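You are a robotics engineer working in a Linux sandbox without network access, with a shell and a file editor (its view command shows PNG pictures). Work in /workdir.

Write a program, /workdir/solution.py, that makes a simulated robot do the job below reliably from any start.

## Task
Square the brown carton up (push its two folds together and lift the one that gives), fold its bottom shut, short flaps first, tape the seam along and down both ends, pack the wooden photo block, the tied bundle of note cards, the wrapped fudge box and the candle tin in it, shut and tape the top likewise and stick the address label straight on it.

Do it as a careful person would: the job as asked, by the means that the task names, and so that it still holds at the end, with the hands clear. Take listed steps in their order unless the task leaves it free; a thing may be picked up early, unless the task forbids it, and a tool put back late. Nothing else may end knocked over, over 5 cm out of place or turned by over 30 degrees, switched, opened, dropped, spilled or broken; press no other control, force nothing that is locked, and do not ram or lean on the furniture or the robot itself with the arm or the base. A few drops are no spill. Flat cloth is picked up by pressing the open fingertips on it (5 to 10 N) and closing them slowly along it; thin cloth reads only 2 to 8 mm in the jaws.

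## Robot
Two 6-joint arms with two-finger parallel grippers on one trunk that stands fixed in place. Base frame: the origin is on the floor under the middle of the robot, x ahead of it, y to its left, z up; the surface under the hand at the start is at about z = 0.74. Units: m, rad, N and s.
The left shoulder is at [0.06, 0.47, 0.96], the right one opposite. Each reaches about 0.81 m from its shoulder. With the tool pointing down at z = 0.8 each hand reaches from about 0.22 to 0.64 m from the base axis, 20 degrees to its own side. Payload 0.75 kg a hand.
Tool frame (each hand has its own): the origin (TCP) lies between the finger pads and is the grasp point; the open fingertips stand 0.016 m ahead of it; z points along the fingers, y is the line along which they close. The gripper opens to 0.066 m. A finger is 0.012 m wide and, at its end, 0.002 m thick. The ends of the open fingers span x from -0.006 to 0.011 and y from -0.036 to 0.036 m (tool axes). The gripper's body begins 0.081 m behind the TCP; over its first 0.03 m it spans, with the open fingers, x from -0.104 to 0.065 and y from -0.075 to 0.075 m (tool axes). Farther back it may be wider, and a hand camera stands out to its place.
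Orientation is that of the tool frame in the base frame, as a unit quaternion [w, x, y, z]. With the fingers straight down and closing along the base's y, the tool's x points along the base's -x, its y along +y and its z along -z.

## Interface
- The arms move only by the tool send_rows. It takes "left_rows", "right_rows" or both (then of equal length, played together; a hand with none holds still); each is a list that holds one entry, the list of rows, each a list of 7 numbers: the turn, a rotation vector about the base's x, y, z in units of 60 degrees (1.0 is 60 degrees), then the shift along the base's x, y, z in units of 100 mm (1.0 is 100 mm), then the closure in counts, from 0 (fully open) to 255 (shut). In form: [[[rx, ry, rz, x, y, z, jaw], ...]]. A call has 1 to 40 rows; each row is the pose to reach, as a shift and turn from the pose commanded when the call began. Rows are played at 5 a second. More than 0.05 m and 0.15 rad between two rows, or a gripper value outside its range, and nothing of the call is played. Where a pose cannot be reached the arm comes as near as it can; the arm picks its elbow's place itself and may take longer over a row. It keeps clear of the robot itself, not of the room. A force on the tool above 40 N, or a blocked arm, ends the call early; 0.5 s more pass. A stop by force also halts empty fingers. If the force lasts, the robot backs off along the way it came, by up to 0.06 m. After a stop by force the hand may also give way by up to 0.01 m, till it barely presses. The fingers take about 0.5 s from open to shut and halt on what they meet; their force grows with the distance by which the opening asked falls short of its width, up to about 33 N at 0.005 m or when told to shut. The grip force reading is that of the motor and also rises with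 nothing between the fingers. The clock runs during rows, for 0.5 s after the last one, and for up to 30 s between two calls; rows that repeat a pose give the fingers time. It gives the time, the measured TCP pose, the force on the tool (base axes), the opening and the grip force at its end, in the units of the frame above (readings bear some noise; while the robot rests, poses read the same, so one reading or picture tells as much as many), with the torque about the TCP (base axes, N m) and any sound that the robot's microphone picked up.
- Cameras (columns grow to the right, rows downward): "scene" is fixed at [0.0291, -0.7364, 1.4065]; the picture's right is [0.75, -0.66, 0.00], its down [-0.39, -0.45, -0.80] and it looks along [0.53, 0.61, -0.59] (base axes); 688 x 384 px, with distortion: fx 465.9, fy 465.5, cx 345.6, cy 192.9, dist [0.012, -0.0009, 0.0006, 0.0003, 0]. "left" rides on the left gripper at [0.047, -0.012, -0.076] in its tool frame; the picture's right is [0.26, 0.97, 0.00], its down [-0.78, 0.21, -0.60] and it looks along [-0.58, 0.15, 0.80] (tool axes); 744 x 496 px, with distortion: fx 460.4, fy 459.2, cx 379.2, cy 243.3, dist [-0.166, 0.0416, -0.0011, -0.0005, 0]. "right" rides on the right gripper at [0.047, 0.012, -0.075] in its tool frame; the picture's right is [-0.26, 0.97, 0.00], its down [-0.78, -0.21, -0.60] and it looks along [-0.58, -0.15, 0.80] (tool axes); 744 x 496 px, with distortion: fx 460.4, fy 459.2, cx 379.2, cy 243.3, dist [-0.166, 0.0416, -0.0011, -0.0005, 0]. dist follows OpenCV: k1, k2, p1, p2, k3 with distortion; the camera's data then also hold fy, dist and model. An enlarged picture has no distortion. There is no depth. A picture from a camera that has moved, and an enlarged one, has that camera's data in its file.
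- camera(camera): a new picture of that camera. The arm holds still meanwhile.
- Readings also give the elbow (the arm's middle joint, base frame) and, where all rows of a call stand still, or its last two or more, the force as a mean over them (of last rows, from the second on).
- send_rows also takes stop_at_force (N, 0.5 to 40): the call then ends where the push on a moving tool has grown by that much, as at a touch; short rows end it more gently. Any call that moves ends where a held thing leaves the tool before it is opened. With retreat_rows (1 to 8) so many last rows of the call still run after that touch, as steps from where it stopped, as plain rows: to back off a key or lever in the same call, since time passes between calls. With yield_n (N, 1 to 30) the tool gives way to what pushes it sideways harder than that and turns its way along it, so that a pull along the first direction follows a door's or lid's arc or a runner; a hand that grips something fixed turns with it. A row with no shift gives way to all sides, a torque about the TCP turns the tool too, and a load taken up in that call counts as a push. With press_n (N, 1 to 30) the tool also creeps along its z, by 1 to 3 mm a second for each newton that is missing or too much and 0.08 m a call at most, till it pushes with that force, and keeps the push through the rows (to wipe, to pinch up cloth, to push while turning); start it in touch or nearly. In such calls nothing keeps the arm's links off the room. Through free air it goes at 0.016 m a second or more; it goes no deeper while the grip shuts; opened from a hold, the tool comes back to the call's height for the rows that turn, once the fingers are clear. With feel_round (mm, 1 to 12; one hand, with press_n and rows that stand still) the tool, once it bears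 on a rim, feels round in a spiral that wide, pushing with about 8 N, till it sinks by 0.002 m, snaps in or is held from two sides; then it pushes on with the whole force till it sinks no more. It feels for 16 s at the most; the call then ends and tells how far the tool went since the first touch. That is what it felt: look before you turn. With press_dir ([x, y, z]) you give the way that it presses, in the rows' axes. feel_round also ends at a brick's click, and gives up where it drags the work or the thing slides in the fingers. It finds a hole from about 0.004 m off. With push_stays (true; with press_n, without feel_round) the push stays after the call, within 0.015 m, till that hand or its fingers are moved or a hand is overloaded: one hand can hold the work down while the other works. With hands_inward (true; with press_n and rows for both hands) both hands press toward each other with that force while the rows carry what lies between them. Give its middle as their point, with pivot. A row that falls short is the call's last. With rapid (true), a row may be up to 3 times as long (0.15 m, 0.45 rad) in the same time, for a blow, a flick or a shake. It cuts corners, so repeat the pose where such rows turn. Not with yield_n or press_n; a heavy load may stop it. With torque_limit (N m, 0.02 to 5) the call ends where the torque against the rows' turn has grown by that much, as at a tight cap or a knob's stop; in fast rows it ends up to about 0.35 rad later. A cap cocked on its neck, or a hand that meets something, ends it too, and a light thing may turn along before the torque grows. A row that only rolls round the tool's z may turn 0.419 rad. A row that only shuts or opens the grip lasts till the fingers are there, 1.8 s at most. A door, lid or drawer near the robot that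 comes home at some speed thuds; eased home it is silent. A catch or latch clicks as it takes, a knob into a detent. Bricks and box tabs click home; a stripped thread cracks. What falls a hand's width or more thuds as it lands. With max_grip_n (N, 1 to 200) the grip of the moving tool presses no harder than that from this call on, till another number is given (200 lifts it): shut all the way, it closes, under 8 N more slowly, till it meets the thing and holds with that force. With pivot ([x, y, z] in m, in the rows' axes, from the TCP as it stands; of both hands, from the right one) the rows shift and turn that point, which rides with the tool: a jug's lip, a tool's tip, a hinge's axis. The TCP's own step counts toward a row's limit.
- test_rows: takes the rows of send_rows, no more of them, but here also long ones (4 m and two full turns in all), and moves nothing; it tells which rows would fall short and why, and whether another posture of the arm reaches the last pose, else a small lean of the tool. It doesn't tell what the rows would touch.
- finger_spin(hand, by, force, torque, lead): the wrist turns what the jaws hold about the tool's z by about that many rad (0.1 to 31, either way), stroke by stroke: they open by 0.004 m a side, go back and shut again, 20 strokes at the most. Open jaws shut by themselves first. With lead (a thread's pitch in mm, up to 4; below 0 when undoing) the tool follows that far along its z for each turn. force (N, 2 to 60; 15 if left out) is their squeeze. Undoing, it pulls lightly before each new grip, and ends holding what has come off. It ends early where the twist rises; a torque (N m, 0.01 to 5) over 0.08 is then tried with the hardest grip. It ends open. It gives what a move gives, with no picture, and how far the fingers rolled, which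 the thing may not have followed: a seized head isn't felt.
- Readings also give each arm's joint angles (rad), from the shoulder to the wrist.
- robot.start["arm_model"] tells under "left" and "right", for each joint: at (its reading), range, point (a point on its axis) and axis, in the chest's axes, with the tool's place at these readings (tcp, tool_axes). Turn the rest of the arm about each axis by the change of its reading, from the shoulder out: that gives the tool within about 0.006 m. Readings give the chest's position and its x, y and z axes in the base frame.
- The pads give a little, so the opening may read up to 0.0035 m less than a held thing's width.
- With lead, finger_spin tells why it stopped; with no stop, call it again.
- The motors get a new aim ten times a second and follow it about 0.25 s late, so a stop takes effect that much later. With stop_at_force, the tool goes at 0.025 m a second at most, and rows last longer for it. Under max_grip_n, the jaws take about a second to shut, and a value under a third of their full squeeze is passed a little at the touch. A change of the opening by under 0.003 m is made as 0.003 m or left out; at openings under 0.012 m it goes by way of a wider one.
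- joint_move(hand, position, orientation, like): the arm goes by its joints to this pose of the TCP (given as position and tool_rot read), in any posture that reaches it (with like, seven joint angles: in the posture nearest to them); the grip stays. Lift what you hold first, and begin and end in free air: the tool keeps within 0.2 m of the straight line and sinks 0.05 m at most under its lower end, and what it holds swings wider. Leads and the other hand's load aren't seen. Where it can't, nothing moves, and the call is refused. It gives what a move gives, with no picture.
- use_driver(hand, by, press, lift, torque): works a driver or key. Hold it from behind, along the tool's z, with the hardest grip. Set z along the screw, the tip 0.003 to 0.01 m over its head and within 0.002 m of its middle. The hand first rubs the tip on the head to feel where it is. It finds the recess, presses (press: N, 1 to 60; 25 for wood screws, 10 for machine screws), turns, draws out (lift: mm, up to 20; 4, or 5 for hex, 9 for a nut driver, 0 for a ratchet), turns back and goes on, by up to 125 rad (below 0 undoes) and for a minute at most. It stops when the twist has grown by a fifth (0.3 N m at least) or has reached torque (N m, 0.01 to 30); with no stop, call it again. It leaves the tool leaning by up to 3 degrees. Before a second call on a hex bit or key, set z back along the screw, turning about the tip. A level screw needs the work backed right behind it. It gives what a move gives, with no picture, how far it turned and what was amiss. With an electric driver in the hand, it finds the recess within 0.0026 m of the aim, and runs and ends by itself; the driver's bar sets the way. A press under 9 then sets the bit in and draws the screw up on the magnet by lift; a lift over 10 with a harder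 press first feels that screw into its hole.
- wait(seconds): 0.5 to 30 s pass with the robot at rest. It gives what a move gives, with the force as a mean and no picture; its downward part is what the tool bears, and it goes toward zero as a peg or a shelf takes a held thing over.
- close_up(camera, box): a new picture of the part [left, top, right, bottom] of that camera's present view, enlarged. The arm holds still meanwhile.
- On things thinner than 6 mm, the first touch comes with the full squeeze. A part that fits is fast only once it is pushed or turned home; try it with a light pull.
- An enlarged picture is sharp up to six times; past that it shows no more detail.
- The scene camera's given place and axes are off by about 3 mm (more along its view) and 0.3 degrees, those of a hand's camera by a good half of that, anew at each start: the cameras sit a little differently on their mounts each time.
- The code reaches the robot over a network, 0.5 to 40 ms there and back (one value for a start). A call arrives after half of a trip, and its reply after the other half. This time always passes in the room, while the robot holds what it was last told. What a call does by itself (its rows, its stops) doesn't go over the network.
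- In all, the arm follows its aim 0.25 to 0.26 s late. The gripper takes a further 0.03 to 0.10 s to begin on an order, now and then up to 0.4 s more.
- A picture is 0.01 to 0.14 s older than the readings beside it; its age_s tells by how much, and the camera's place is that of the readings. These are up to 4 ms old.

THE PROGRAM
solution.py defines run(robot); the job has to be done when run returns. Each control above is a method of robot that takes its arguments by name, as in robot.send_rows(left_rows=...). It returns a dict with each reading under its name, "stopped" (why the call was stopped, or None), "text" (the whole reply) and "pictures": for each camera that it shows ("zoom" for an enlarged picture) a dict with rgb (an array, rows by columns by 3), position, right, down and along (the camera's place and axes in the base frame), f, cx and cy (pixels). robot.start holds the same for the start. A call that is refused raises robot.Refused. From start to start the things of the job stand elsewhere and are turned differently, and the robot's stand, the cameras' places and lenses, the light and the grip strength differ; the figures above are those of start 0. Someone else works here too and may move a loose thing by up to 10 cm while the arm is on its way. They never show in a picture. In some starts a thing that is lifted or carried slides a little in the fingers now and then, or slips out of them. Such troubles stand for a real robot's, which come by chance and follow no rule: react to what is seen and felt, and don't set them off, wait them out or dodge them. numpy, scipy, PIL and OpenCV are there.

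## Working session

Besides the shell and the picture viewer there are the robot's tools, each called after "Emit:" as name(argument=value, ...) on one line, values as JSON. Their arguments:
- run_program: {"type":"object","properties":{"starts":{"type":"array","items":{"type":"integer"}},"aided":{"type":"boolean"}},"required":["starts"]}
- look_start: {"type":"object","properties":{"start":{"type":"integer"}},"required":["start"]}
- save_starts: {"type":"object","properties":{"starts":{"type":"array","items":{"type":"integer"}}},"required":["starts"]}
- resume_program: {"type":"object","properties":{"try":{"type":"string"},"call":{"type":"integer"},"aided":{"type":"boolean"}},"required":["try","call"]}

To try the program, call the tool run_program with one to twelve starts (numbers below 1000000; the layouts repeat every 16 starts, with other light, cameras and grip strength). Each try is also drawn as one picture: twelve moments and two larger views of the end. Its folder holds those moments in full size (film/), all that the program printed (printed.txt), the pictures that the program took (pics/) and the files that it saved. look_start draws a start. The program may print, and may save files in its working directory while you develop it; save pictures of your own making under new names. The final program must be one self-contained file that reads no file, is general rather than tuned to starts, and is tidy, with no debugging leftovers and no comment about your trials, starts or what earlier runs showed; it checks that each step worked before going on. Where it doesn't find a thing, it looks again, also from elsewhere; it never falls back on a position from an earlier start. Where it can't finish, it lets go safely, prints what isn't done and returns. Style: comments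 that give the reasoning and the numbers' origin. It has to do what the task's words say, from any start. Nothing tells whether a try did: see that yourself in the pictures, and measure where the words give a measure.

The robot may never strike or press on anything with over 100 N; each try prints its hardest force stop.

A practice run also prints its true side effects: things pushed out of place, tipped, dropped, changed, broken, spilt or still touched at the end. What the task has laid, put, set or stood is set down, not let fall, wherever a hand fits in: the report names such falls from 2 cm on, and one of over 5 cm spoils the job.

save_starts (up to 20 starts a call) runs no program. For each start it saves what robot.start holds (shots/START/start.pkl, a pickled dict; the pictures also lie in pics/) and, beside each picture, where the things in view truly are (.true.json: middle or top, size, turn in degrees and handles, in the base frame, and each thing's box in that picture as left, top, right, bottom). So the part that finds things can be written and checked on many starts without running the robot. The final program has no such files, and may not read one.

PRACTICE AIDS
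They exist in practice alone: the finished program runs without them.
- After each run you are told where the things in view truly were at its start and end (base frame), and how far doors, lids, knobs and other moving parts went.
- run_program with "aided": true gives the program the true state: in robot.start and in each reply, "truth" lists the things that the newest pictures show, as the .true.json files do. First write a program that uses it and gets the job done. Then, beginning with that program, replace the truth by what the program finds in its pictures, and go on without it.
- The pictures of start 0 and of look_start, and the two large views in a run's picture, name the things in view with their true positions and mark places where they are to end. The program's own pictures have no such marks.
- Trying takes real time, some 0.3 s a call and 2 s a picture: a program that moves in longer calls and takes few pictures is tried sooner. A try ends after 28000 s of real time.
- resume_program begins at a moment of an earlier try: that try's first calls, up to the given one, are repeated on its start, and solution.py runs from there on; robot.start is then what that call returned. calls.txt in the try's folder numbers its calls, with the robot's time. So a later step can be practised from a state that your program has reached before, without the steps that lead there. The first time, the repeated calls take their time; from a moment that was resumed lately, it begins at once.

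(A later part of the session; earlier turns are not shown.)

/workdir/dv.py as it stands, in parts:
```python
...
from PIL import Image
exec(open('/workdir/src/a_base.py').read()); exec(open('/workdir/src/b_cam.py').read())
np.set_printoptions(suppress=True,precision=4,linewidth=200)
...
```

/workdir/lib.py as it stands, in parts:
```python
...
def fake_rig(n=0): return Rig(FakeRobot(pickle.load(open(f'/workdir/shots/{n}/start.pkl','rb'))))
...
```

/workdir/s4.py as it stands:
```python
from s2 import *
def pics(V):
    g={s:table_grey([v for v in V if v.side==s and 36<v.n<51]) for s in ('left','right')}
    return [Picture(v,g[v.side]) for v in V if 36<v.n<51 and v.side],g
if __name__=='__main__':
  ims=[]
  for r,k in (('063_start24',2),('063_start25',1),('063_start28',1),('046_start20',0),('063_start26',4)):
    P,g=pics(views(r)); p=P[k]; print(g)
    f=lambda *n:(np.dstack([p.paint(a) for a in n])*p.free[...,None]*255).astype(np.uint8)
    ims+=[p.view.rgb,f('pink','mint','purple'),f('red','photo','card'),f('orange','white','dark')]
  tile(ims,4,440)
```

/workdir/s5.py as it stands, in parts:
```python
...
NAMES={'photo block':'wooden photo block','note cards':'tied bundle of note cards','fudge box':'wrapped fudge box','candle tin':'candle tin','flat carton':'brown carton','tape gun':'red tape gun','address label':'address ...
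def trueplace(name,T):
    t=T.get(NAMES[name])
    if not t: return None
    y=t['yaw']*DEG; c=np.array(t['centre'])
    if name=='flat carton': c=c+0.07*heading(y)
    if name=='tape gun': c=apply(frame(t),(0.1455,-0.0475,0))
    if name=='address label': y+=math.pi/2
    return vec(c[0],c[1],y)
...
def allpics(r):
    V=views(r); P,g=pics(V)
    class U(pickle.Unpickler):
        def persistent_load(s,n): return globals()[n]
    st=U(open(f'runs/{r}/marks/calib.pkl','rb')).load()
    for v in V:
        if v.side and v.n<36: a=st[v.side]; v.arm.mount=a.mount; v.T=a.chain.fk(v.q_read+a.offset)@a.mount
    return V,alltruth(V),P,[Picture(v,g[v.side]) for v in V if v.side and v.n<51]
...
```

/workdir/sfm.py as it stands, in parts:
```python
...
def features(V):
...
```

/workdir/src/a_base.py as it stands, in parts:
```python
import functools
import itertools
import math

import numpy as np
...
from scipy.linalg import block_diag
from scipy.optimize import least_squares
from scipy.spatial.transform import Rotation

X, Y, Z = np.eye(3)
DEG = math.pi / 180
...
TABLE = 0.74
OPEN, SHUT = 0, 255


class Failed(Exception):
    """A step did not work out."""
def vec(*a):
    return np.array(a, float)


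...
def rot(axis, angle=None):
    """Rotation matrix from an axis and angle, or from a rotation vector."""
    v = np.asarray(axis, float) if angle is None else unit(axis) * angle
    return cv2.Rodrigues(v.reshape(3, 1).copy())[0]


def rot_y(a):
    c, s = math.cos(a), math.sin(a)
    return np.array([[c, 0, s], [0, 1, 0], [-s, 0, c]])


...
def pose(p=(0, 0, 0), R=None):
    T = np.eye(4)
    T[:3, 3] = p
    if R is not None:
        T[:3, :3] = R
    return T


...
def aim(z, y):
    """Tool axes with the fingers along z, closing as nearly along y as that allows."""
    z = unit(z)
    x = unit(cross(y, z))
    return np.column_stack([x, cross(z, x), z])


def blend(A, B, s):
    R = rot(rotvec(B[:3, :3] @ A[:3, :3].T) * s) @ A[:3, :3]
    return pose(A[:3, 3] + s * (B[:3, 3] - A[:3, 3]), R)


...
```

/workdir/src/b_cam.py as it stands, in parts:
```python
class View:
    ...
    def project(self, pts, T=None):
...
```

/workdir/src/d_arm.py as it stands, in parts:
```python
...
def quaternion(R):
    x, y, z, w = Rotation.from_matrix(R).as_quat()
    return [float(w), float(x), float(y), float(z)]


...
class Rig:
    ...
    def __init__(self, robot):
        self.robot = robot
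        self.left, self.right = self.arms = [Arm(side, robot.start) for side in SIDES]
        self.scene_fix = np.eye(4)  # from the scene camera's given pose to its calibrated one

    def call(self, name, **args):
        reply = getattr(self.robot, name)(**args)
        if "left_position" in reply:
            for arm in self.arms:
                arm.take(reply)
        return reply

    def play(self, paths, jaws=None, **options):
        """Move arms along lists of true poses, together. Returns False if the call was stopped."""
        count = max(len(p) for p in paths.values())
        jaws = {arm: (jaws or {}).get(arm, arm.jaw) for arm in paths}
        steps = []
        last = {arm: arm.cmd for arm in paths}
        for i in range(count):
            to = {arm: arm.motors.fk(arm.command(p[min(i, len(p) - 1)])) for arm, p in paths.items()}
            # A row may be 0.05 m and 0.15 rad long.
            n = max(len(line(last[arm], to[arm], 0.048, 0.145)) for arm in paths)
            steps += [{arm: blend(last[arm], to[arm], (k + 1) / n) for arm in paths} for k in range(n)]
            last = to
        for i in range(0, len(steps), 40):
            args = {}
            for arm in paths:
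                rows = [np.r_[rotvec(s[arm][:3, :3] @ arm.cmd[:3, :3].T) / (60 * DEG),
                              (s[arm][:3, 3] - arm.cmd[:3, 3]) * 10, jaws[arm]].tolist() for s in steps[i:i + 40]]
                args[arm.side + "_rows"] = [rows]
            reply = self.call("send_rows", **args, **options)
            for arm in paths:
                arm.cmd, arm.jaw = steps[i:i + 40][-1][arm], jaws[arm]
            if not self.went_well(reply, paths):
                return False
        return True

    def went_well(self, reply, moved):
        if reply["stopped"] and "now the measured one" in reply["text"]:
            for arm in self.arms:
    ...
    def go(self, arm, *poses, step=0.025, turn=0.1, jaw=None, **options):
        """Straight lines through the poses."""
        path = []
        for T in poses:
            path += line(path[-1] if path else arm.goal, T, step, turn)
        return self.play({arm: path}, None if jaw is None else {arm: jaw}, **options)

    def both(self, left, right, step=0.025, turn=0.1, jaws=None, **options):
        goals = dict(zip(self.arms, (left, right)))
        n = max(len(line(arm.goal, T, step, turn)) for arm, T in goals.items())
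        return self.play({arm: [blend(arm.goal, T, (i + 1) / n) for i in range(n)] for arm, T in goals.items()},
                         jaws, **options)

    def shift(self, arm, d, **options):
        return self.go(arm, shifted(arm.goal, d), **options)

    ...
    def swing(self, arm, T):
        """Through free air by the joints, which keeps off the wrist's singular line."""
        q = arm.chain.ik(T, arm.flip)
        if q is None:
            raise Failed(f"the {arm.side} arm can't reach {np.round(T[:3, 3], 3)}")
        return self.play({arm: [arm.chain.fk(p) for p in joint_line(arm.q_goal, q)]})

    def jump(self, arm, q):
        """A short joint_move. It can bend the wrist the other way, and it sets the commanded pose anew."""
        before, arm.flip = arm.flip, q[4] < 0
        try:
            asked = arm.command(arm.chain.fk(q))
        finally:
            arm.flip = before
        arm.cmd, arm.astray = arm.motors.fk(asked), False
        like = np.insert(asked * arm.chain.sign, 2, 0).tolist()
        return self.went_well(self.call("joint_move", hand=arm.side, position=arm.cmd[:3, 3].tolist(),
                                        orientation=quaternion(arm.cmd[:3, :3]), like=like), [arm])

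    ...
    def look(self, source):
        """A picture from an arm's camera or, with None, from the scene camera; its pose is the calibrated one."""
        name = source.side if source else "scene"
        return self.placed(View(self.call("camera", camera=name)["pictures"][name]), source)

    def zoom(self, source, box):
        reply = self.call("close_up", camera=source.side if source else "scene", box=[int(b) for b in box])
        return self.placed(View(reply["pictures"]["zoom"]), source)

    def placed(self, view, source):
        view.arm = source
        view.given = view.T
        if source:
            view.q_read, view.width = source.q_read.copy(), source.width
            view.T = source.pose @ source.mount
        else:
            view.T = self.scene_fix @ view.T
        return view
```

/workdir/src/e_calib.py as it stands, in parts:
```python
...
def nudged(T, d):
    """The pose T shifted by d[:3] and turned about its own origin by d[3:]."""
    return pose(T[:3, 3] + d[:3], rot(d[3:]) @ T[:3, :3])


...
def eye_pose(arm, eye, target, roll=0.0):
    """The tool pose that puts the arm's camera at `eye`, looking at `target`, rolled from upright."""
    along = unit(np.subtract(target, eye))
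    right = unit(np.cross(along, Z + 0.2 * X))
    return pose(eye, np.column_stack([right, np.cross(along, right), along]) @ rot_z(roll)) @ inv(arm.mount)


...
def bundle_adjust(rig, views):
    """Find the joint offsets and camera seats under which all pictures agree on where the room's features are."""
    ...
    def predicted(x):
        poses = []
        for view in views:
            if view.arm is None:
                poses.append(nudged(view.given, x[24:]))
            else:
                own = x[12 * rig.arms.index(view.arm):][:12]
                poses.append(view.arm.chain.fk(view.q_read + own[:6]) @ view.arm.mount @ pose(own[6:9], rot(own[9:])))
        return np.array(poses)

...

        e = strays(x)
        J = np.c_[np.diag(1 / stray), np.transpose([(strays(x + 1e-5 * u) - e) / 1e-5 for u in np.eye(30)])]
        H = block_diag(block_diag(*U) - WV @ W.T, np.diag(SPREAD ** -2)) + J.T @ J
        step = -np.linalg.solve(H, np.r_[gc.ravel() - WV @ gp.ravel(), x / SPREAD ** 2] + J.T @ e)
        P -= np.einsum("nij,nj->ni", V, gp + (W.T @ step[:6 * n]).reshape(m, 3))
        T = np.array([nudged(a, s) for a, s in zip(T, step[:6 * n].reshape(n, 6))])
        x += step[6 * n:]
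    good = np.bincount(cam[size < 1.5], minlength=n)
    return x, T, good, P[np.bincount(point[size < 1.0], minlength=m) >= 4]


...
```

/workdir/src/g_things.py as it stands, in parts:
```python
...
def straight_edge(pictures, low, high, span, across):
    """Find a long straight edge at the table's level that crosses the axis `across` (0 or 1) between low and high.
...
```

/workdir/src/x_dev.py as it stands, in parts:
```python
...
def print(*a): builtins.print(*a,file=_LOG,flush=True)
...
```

View /workdir/v/m.png

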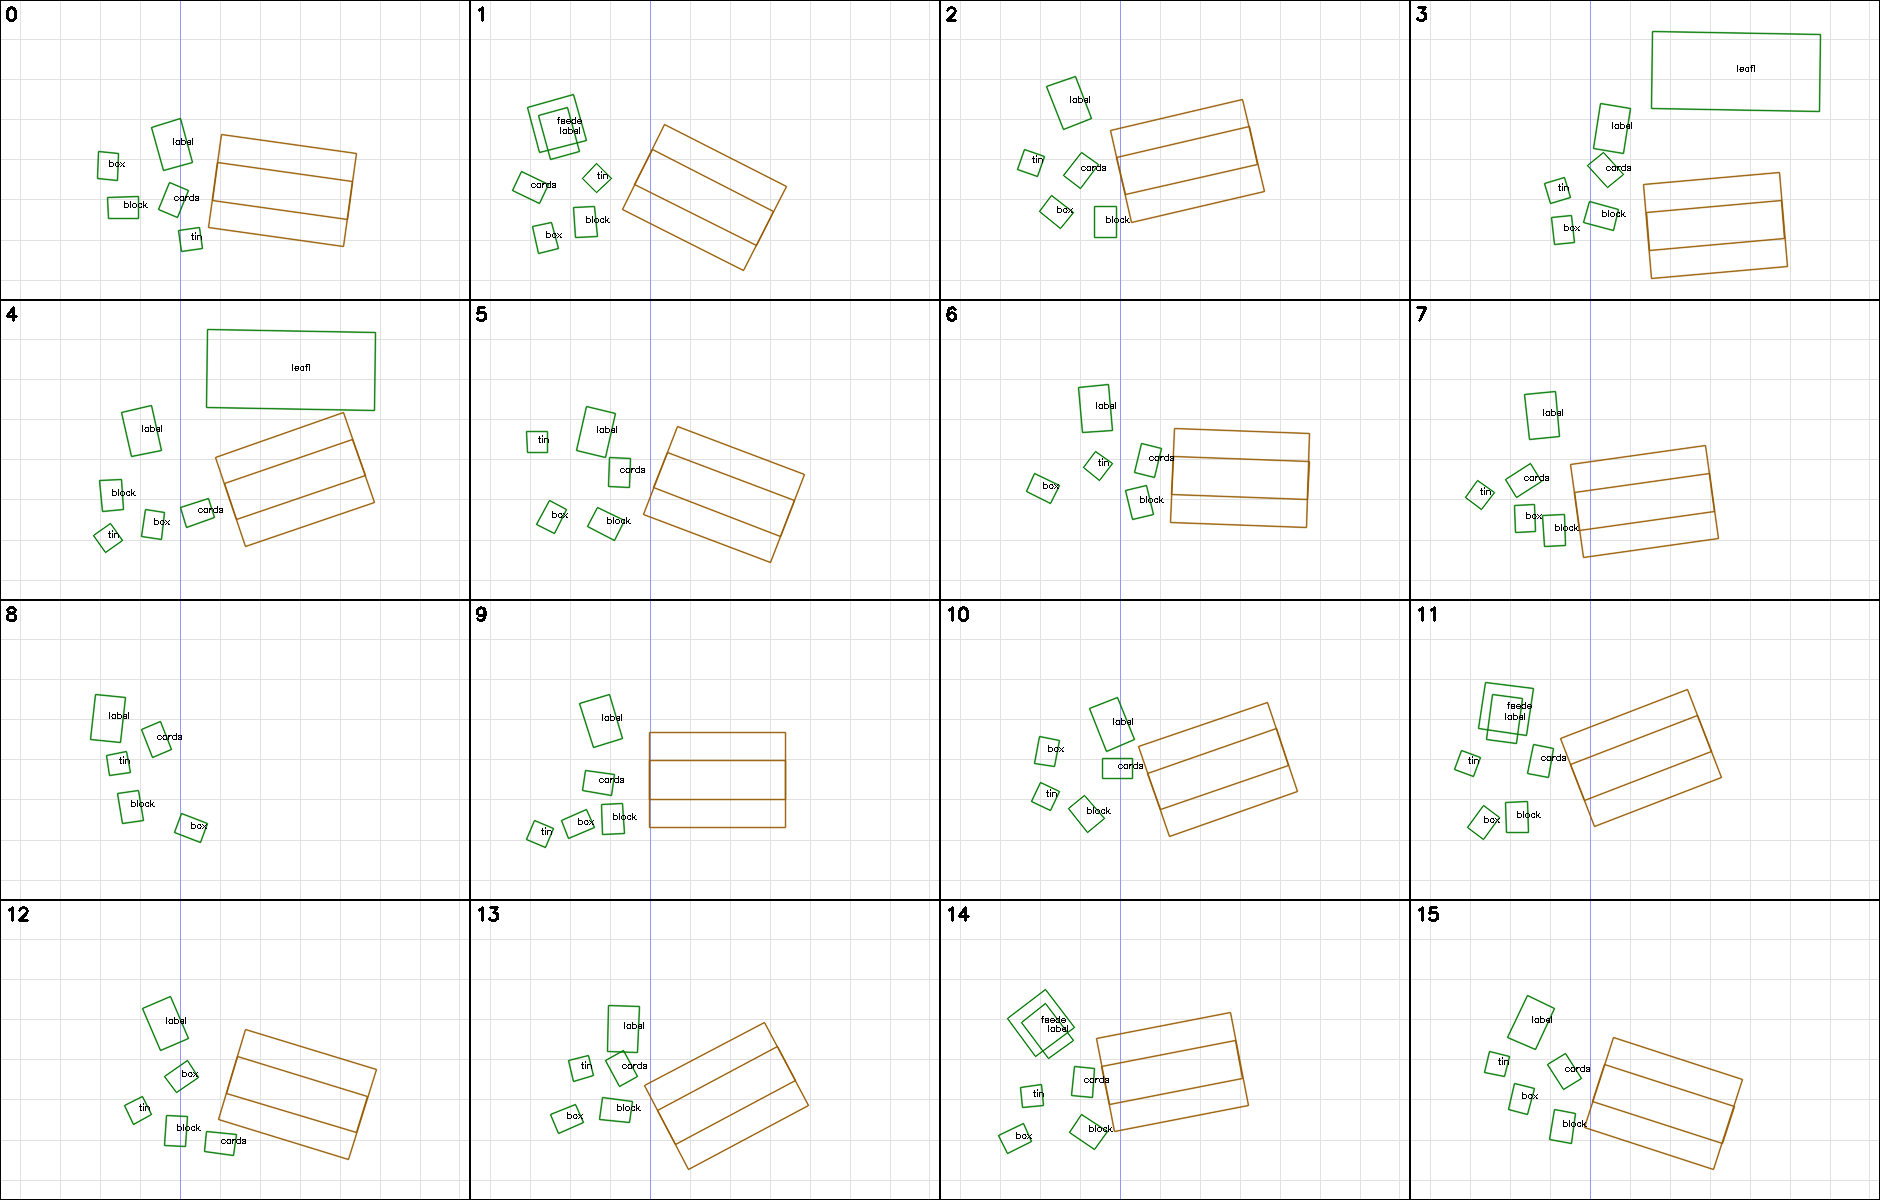

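View /workdir/v/mos.png

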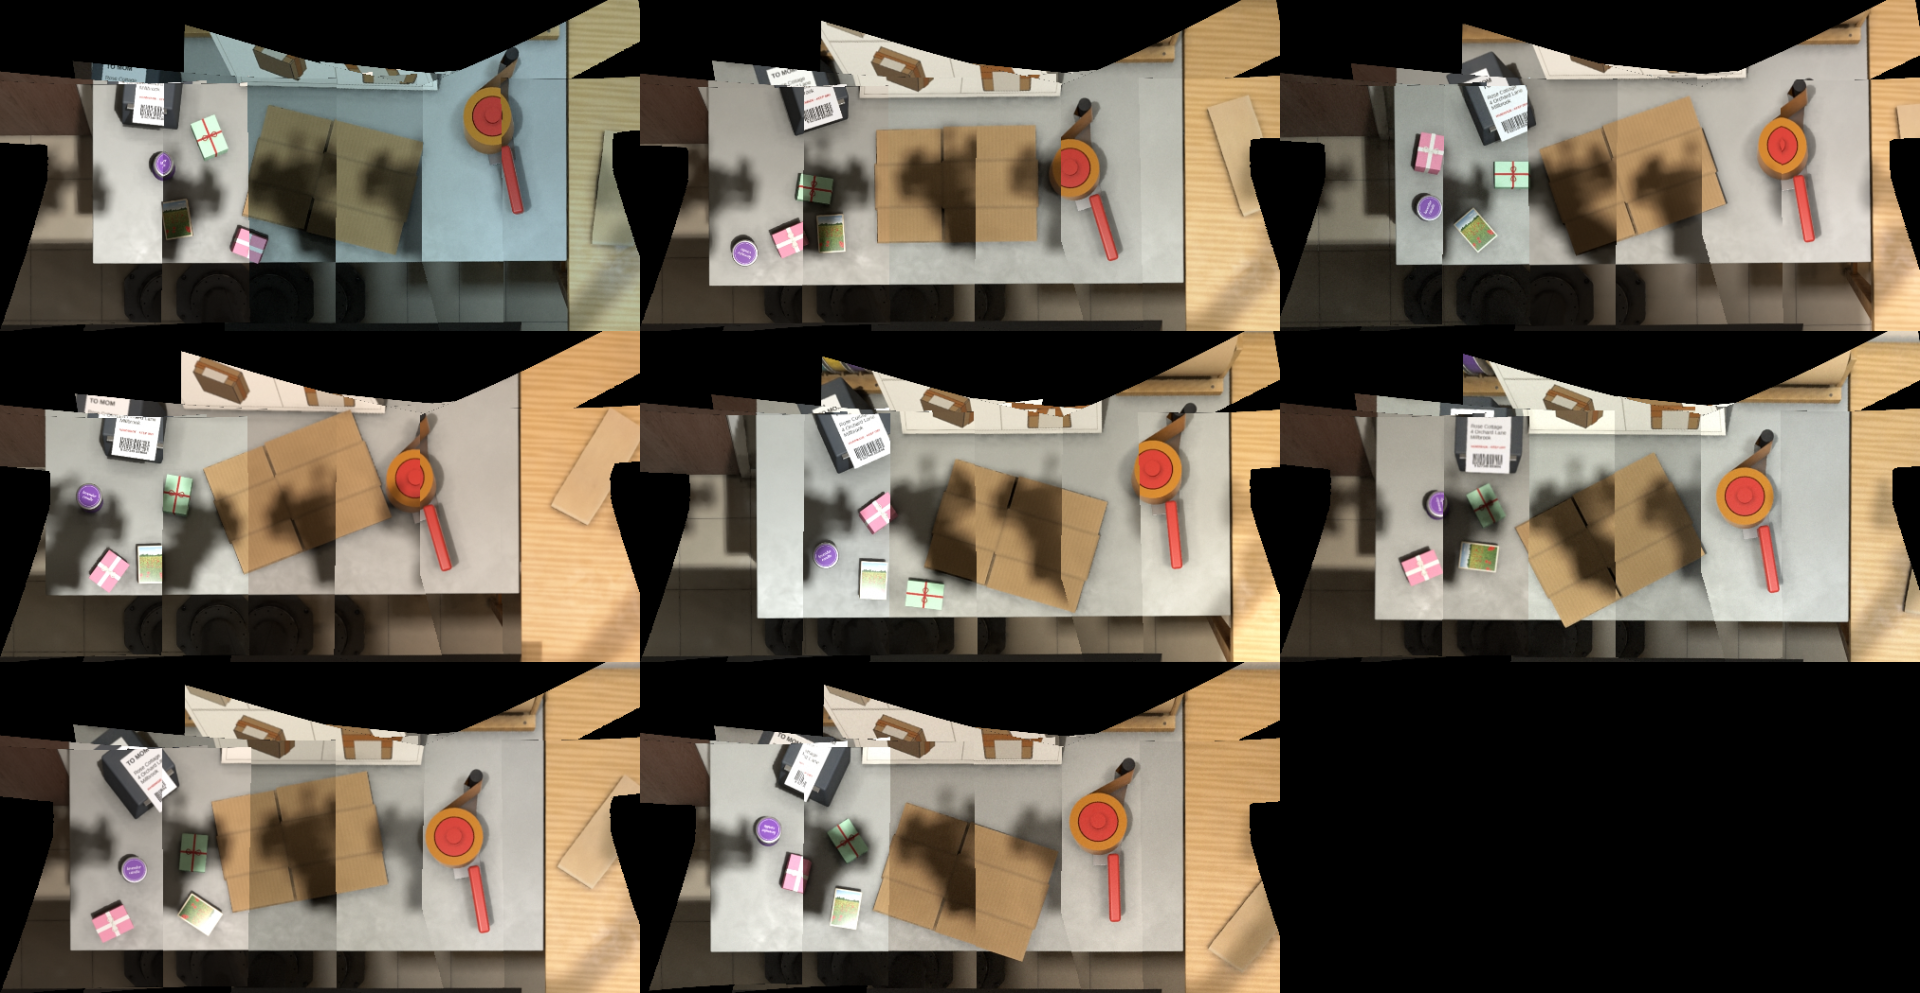

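```bash
cd /workdir; cat > mkdb.py <<'EOF'
from s5 import *
db={}
for r in RUNS:
    V,T,P,A=allpics(r); n=int(r[-2:])%16
    fr=straight_edge(P,0.18,0.36,(-0.55,0.12),0)[0]; le=straight_edge(A,0.05,0.55,(fr+0.02,fr+0.35),1)[0]; ba=straight_edge(A,fr+0.3,fr+0.5,(le-0.68,le-0.38),0)[0]
    db[n]=dict(front=fr,edge=le,back=ba,**{k:trueplace(k,T) for k in NAMES})
    print(n,np.round([fr,le,ba],3),*[f"{k.split()[-1]} {db[n][k][0]:.2f},{db[n][k][1]:.2f},{db[n][k][2]/DEG:.0f}" for k in('flat carton','tape gun','address label')])
pickle.dump(db,open('db.pkl','wb'))
r=fake_rig(); print(r.right.chain.low,r.right.chain.high,r.right.chain.hand,r.right.chain.crank)
EOF
python3 mkdb.py; ls runs/062_start11 runs/063_start31; tail -5 runs/062_start11/calls.txt | cut -c1-300
```

```text
0 [0.242 0.252 0.626] carton 0.42,-0.26,-98 gun 0.63,-0.65,-4 label 0.54,0.02,16
1 [0.24  0.398 0.64 ] carton 0.41,-0.14,-117 gun 0.60,-0.47,-5 label 0.57,0.23,15
2 [0.286 0.304 0.688] carton 0.50,-0.17,-77 gun 0.64,-0.47,22 label 0.64,0.13,21
3 [0.242 0.154 0.63 ] carton 0.34,-0.31,-85 gun 0.66,-0.75,0 label 0.58,-0.05,-9
4 [0.244 0.252 0.638] carton 0.45,-0.29,-71 gun 0.65,-0.63,6 label 0.57,0.10,12
5 [0.24  0.352 0.64 ] carton 0.41,-0.19,-111 gun 0.63,-0.52,4 label 0.57,0.14,-13
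6 [0.286 0.258 0.662] carton 0.45,-0.30,-92 gun 0.67,-0.66,0 label 0.63,0.06,5
7 [0.246 0.35  0.64 ] carton 0.40,-0.14,-82 gun 0.60,-0.51,1 label 0.61,0.12,6
8 [0.292 0.306 0.666] carton 0.47,-0.20,-104 gun 0.69,-0.57,12 label 0.60,0.18,-6
9 [0.248 0.354 0.646] carton 0.45,-0.17,-90 gun 0.59,-0.44,17 label 0.60,0.12,17
10 [0.294 0.256 0.686] carton 0.48,-0.24,-71 gun 0.64,-0.60,9 label 0.59,0.02,22
11 [0.296 0.408 0.684] carton 0.51,-0.13,-69 gun 0.64,-0.39,16 label 0.60,0.21,-8
12 [0.244 0.254 0.636] carton 0.41,-0.29,-107 gun 0.64,-0.64,5 label 0.59,0.04,23
13 [0.236 0.298 0.632] carton 0.41,-0.19,-62 gun 0.61,-0.51,10 label 0.58,0.07,-2
14 [0.24  0.352 0.636] carton 0.47,-0.13,-79 gun 0.59,-0.50,10 label 0.57,0.18,37
15 [0.238 0.352 0.636] carton 0.39,-0.18,-108 gun 0.61,-0.52,2 label 0.59,0.15,-25
[-3.0543 -1.8151  0.0349 -3.0543 -1.8326 -3.0543] [3.0543 1.2217 3.1067 3.0543 2.1991 3.0543] 0.19974428652654871 0.195919969691362
runs/062_start11:
calls.txt
film
film.png
log.pkl
marks
out.txt
pics
printed.txt
solution.py
views

runs/063_start31:
calls.txt
film
film.png
log.pkl
marks
out.txt
pics
printed.txt
solution.py
views
343 612.1 s send_rows
344 612.2 s camera
345 613.7 s send_rows
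346 620.1 s send_rows
347 620.1 s close_up
```

```bash
cd /workdir; mkdir -p old; cp -r src old/src_0927; mv e[0-9]*.py t[0-9].py scan?.py dry.py old/ ; rm src/old_x_dev.txt
python3 - <<'EOF'
import re
p='/workdir/src/a_base.py'; s=open(p).read()
s=s.replace('''import functools
import itertools
import math
''','''import collections
import functools
import itertools
import math
''').replace('''from scipy.optimize import least_squares
from scipy.spatial.transform import Rotation
''','''from scipy.sparse.csgraph import shortest_path
from scipy.spatial import cKDTree
from scipy.spatial.transform import Rotation
''').replace('''OPEN, SHUT = 0, 255
''','''OPEN, SHUT = 0.066, 0.0  # openings of the jaws
''')
s=s.replace('''def rot_y(a):''','''def rot_x(a):
    c, s = math.cos(a), math.sin(a)
    return np.array([[1, 0, 0], [0, c, -s], [0, s, c]])


def rot_y(a):''')
open(p,'w').write(s)

p='/workdir/src/d_arm.py'; s=open(p).read()
s=s.replace('''together. Returns False if the call was stopped."""''','''together; `jaws` gives new openings."""''')
s=s.replace('''(s[arm][:3, 3] - arm.cmd[:3, 3]) * 10, jaws[arm]].tolist() for s in steps[i:i + 40]]''','''(s[arm][:3, 3] - arm.cmd[:3, 3]) * 10, round(255 * (1 - jaws[arm] / OPEN))].tolist()
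                        for s in steps[i:i + 40]]''')
s=s.replace('''            if not self.went_well(reply, paths):
                return False
        return True

    def went_well(self, reply, moved):
''','''            self.check(reply, paths)

    def check(self, reply, moved):
''').replace('''        else:
            return True
        return False
''','''        else:
            return
        raise Failed(f"a move ended early: {reply['stopped'] or 'out of reach'}")
''')
s=s.replace('''        return self.play(''','''        self.play(''').replace('return self.go(','self.go(')
s=s.replace('''        self.play({arm: [blend(arm.goal, T, (i + 1) / n) for i in range(n)] for arm, T in goals.items()},
                         jaws, **options)''','''        self.play({arm: [blend(arm.goal, T, (i + 1) / n) for i in range(n)] for arm, T in goals.items()},
                  jaws, **options)''')
s=s.replace('''        return self.went_well(self.call("joint_move", hand=arm.side, position=arm.cmd[:3, 3].tolist(),
                                        orientation=quaternion(arm.cmd[:3, :3]), like=like), [arm])''','''        self.check(self.call("joint_move", hand=arm.side, position=arm.cmd[:3, 3].tolist(),
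                             orientation=quaternion(arm.cmd[:3, :3]), like=like), [arm])''')
s=s.replace('''        self.scene_fix = np.eye(4)  # from the scene camera's given pose to its calibrated one
''','''        self.heard = ""  # the text of the last reply
''').replace('''        if "left_position" in reply:''','''        self.heard = reply["text"]
        if "left_position" in reply:''')
s=s.replace('''its pose is the calibrated one."""''','''a hand's has its true pose."""''').replace('''        view.arm = source
        view.given = view.T
''','''        view.arm = source
''').replace('''        else:
            view.T = self.scene_fix @ view.T
''','')
open(p,'w').write(s)

p='/workdir/src/e_calib.py'; s=open(p).read()
s=s.replace('nudged(view.given, x[24:])','nudged(view.T, x[24:])')
s=s[:s.index('    good = np.bincount')]+'''    if (size < 1.5).sum() < 400:
        raise Failed("the pictures don't agree on a calibration")
    return x, T


DOWN = aim(-Z, Y)
PARK = {"left": pose((0.27, 0.38, 1.06), DOWN), "right": pose((0.27, -0.58, 1.06), DOWN)}

# Camera places (x, y, z, roll in degrees) for looking at the back of the table, where the leaflet gives features.
# They turn every joint both ways, which tells the offsets apart, and keep the hand above z = 0.92 and before
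# x = 0.55, clear of all that stands on the table.
CALIBRATION_EYES = {
    "left": [(0.35, 0.3, 1.0, 120), (0.4, 0.3, 1.2, 60), (0.4, 0.2, 1.2, -60), (0.4, -0.1, 1.1, 0),
             (0.25, 0, 1.0, -120), (0.25, 0.3, 1.0, -120), (0.35, -0.1, 1.0, 120)],
    "right": [(0.35, 0, 1.1, 0), (0.3, -0.2, 1.2, 0), (0.25, -0.1, 1.1, -60), (0.25, -0.4, 1.0, 120),
              (0.4, -0.1, 1.2, -120), (0.3, -0.6, 1.1, 60), (0.35, -0.5, 1.0, -120)]}


def tour(rig, eyes, target):
    """Pictures from high places, one arm after the other. target(eye) is where the camera looks."""
    views = []
    for arm in rig.arms:
        for *eye, roll in eyes[arm.side]:
            rig.swing(arm, eye_pose(arm, vec(*eye), target(eye), roll * DEG))
            views.append(rig.look(arm))
        rig.swing(arm, PARK[arm.side])
    return views


def calibrate(rig):
    """The readings are off by a constant angle at each joint. Returns the hands' pictures, with their true poses."""
    rig.swing(rig.right, PARK["right"])
    views = tour(rig, CALIBRATION_EYES, lambda eye: vec(0.6, -0.2, 0.8))
    scene = rig.look(None)
    views.append(scene)
    for y in (-0.33, -0.13):
        middle = np.clip(scene.project(vec(0.7, y, 0.86)), (115, 64), (scene.w - 115, scene.h - 64))
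        views.append(rig.zoom(None, np.r_[middle - (115, 64), middle + (115, 64)]))
    x, poses = bundle_adjust(rig, views)
    for arm, own in zip(rig.arms, x[:24].reshape(2, 12)):
        arm.offset, arm.mount = own[:6], arm.mount @ pose(own[6:9], rot(own[9:]))
        arm.goal, arm.q_goal = arm.pose, arm.q
    for view, T in zip(views, poses):
        view.T = T
    return [view for view in views if view.arm]
'''
open(p,'w').write(s)
EOF
grep -n "return self\|went_well\|jaw" src/d_arm.py
```

```text
42:        self.jaw = OPEN
62:        return self.q_read + self.offset
66:        return self.chain.fk(self.q)
75:        return self.pose[:3, 3] - self.goal[:3, 3]
137:    def play(self, paths, jaws=None, **options):
138:        """Move arms along lists of true poses, together; `jaws` gives new openings."""
140:        jaws = {arm: (jaws or {}).get(arm, arm.jaw) for arm in paths}
153:                              (s[arm][:3, 3] - arm.cmd[:3, 3]) * 10, round(255 * (1 - jaws[arm] / OPEN))].tolist()
158:                arm.cmd, arm.jaw = steps[i:i + 40][-1][arm], jaws[arm]
173:    def go(self, arm, *poses, step=0.025, turn=0.1, jaw=None, **options):
178:        self.play({arm: path}, None if jaw is None else {arm: jaw}, **options)
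180:    def both(self, left, right, step=0.025, turn=0.1, jaws=None, **options):
184:                  jaws, **options)
189:    def grip(self, arm, jaw, **options):
190:        self.play({arm: [arm.goal]}, {arm: jaw}, **options)
228:        return self.placed(View(self.call("camera", camera=name)["pictures"][name]), source)
232:        return self.placed(View(reply["pictures"]["zoom"]), source)
```

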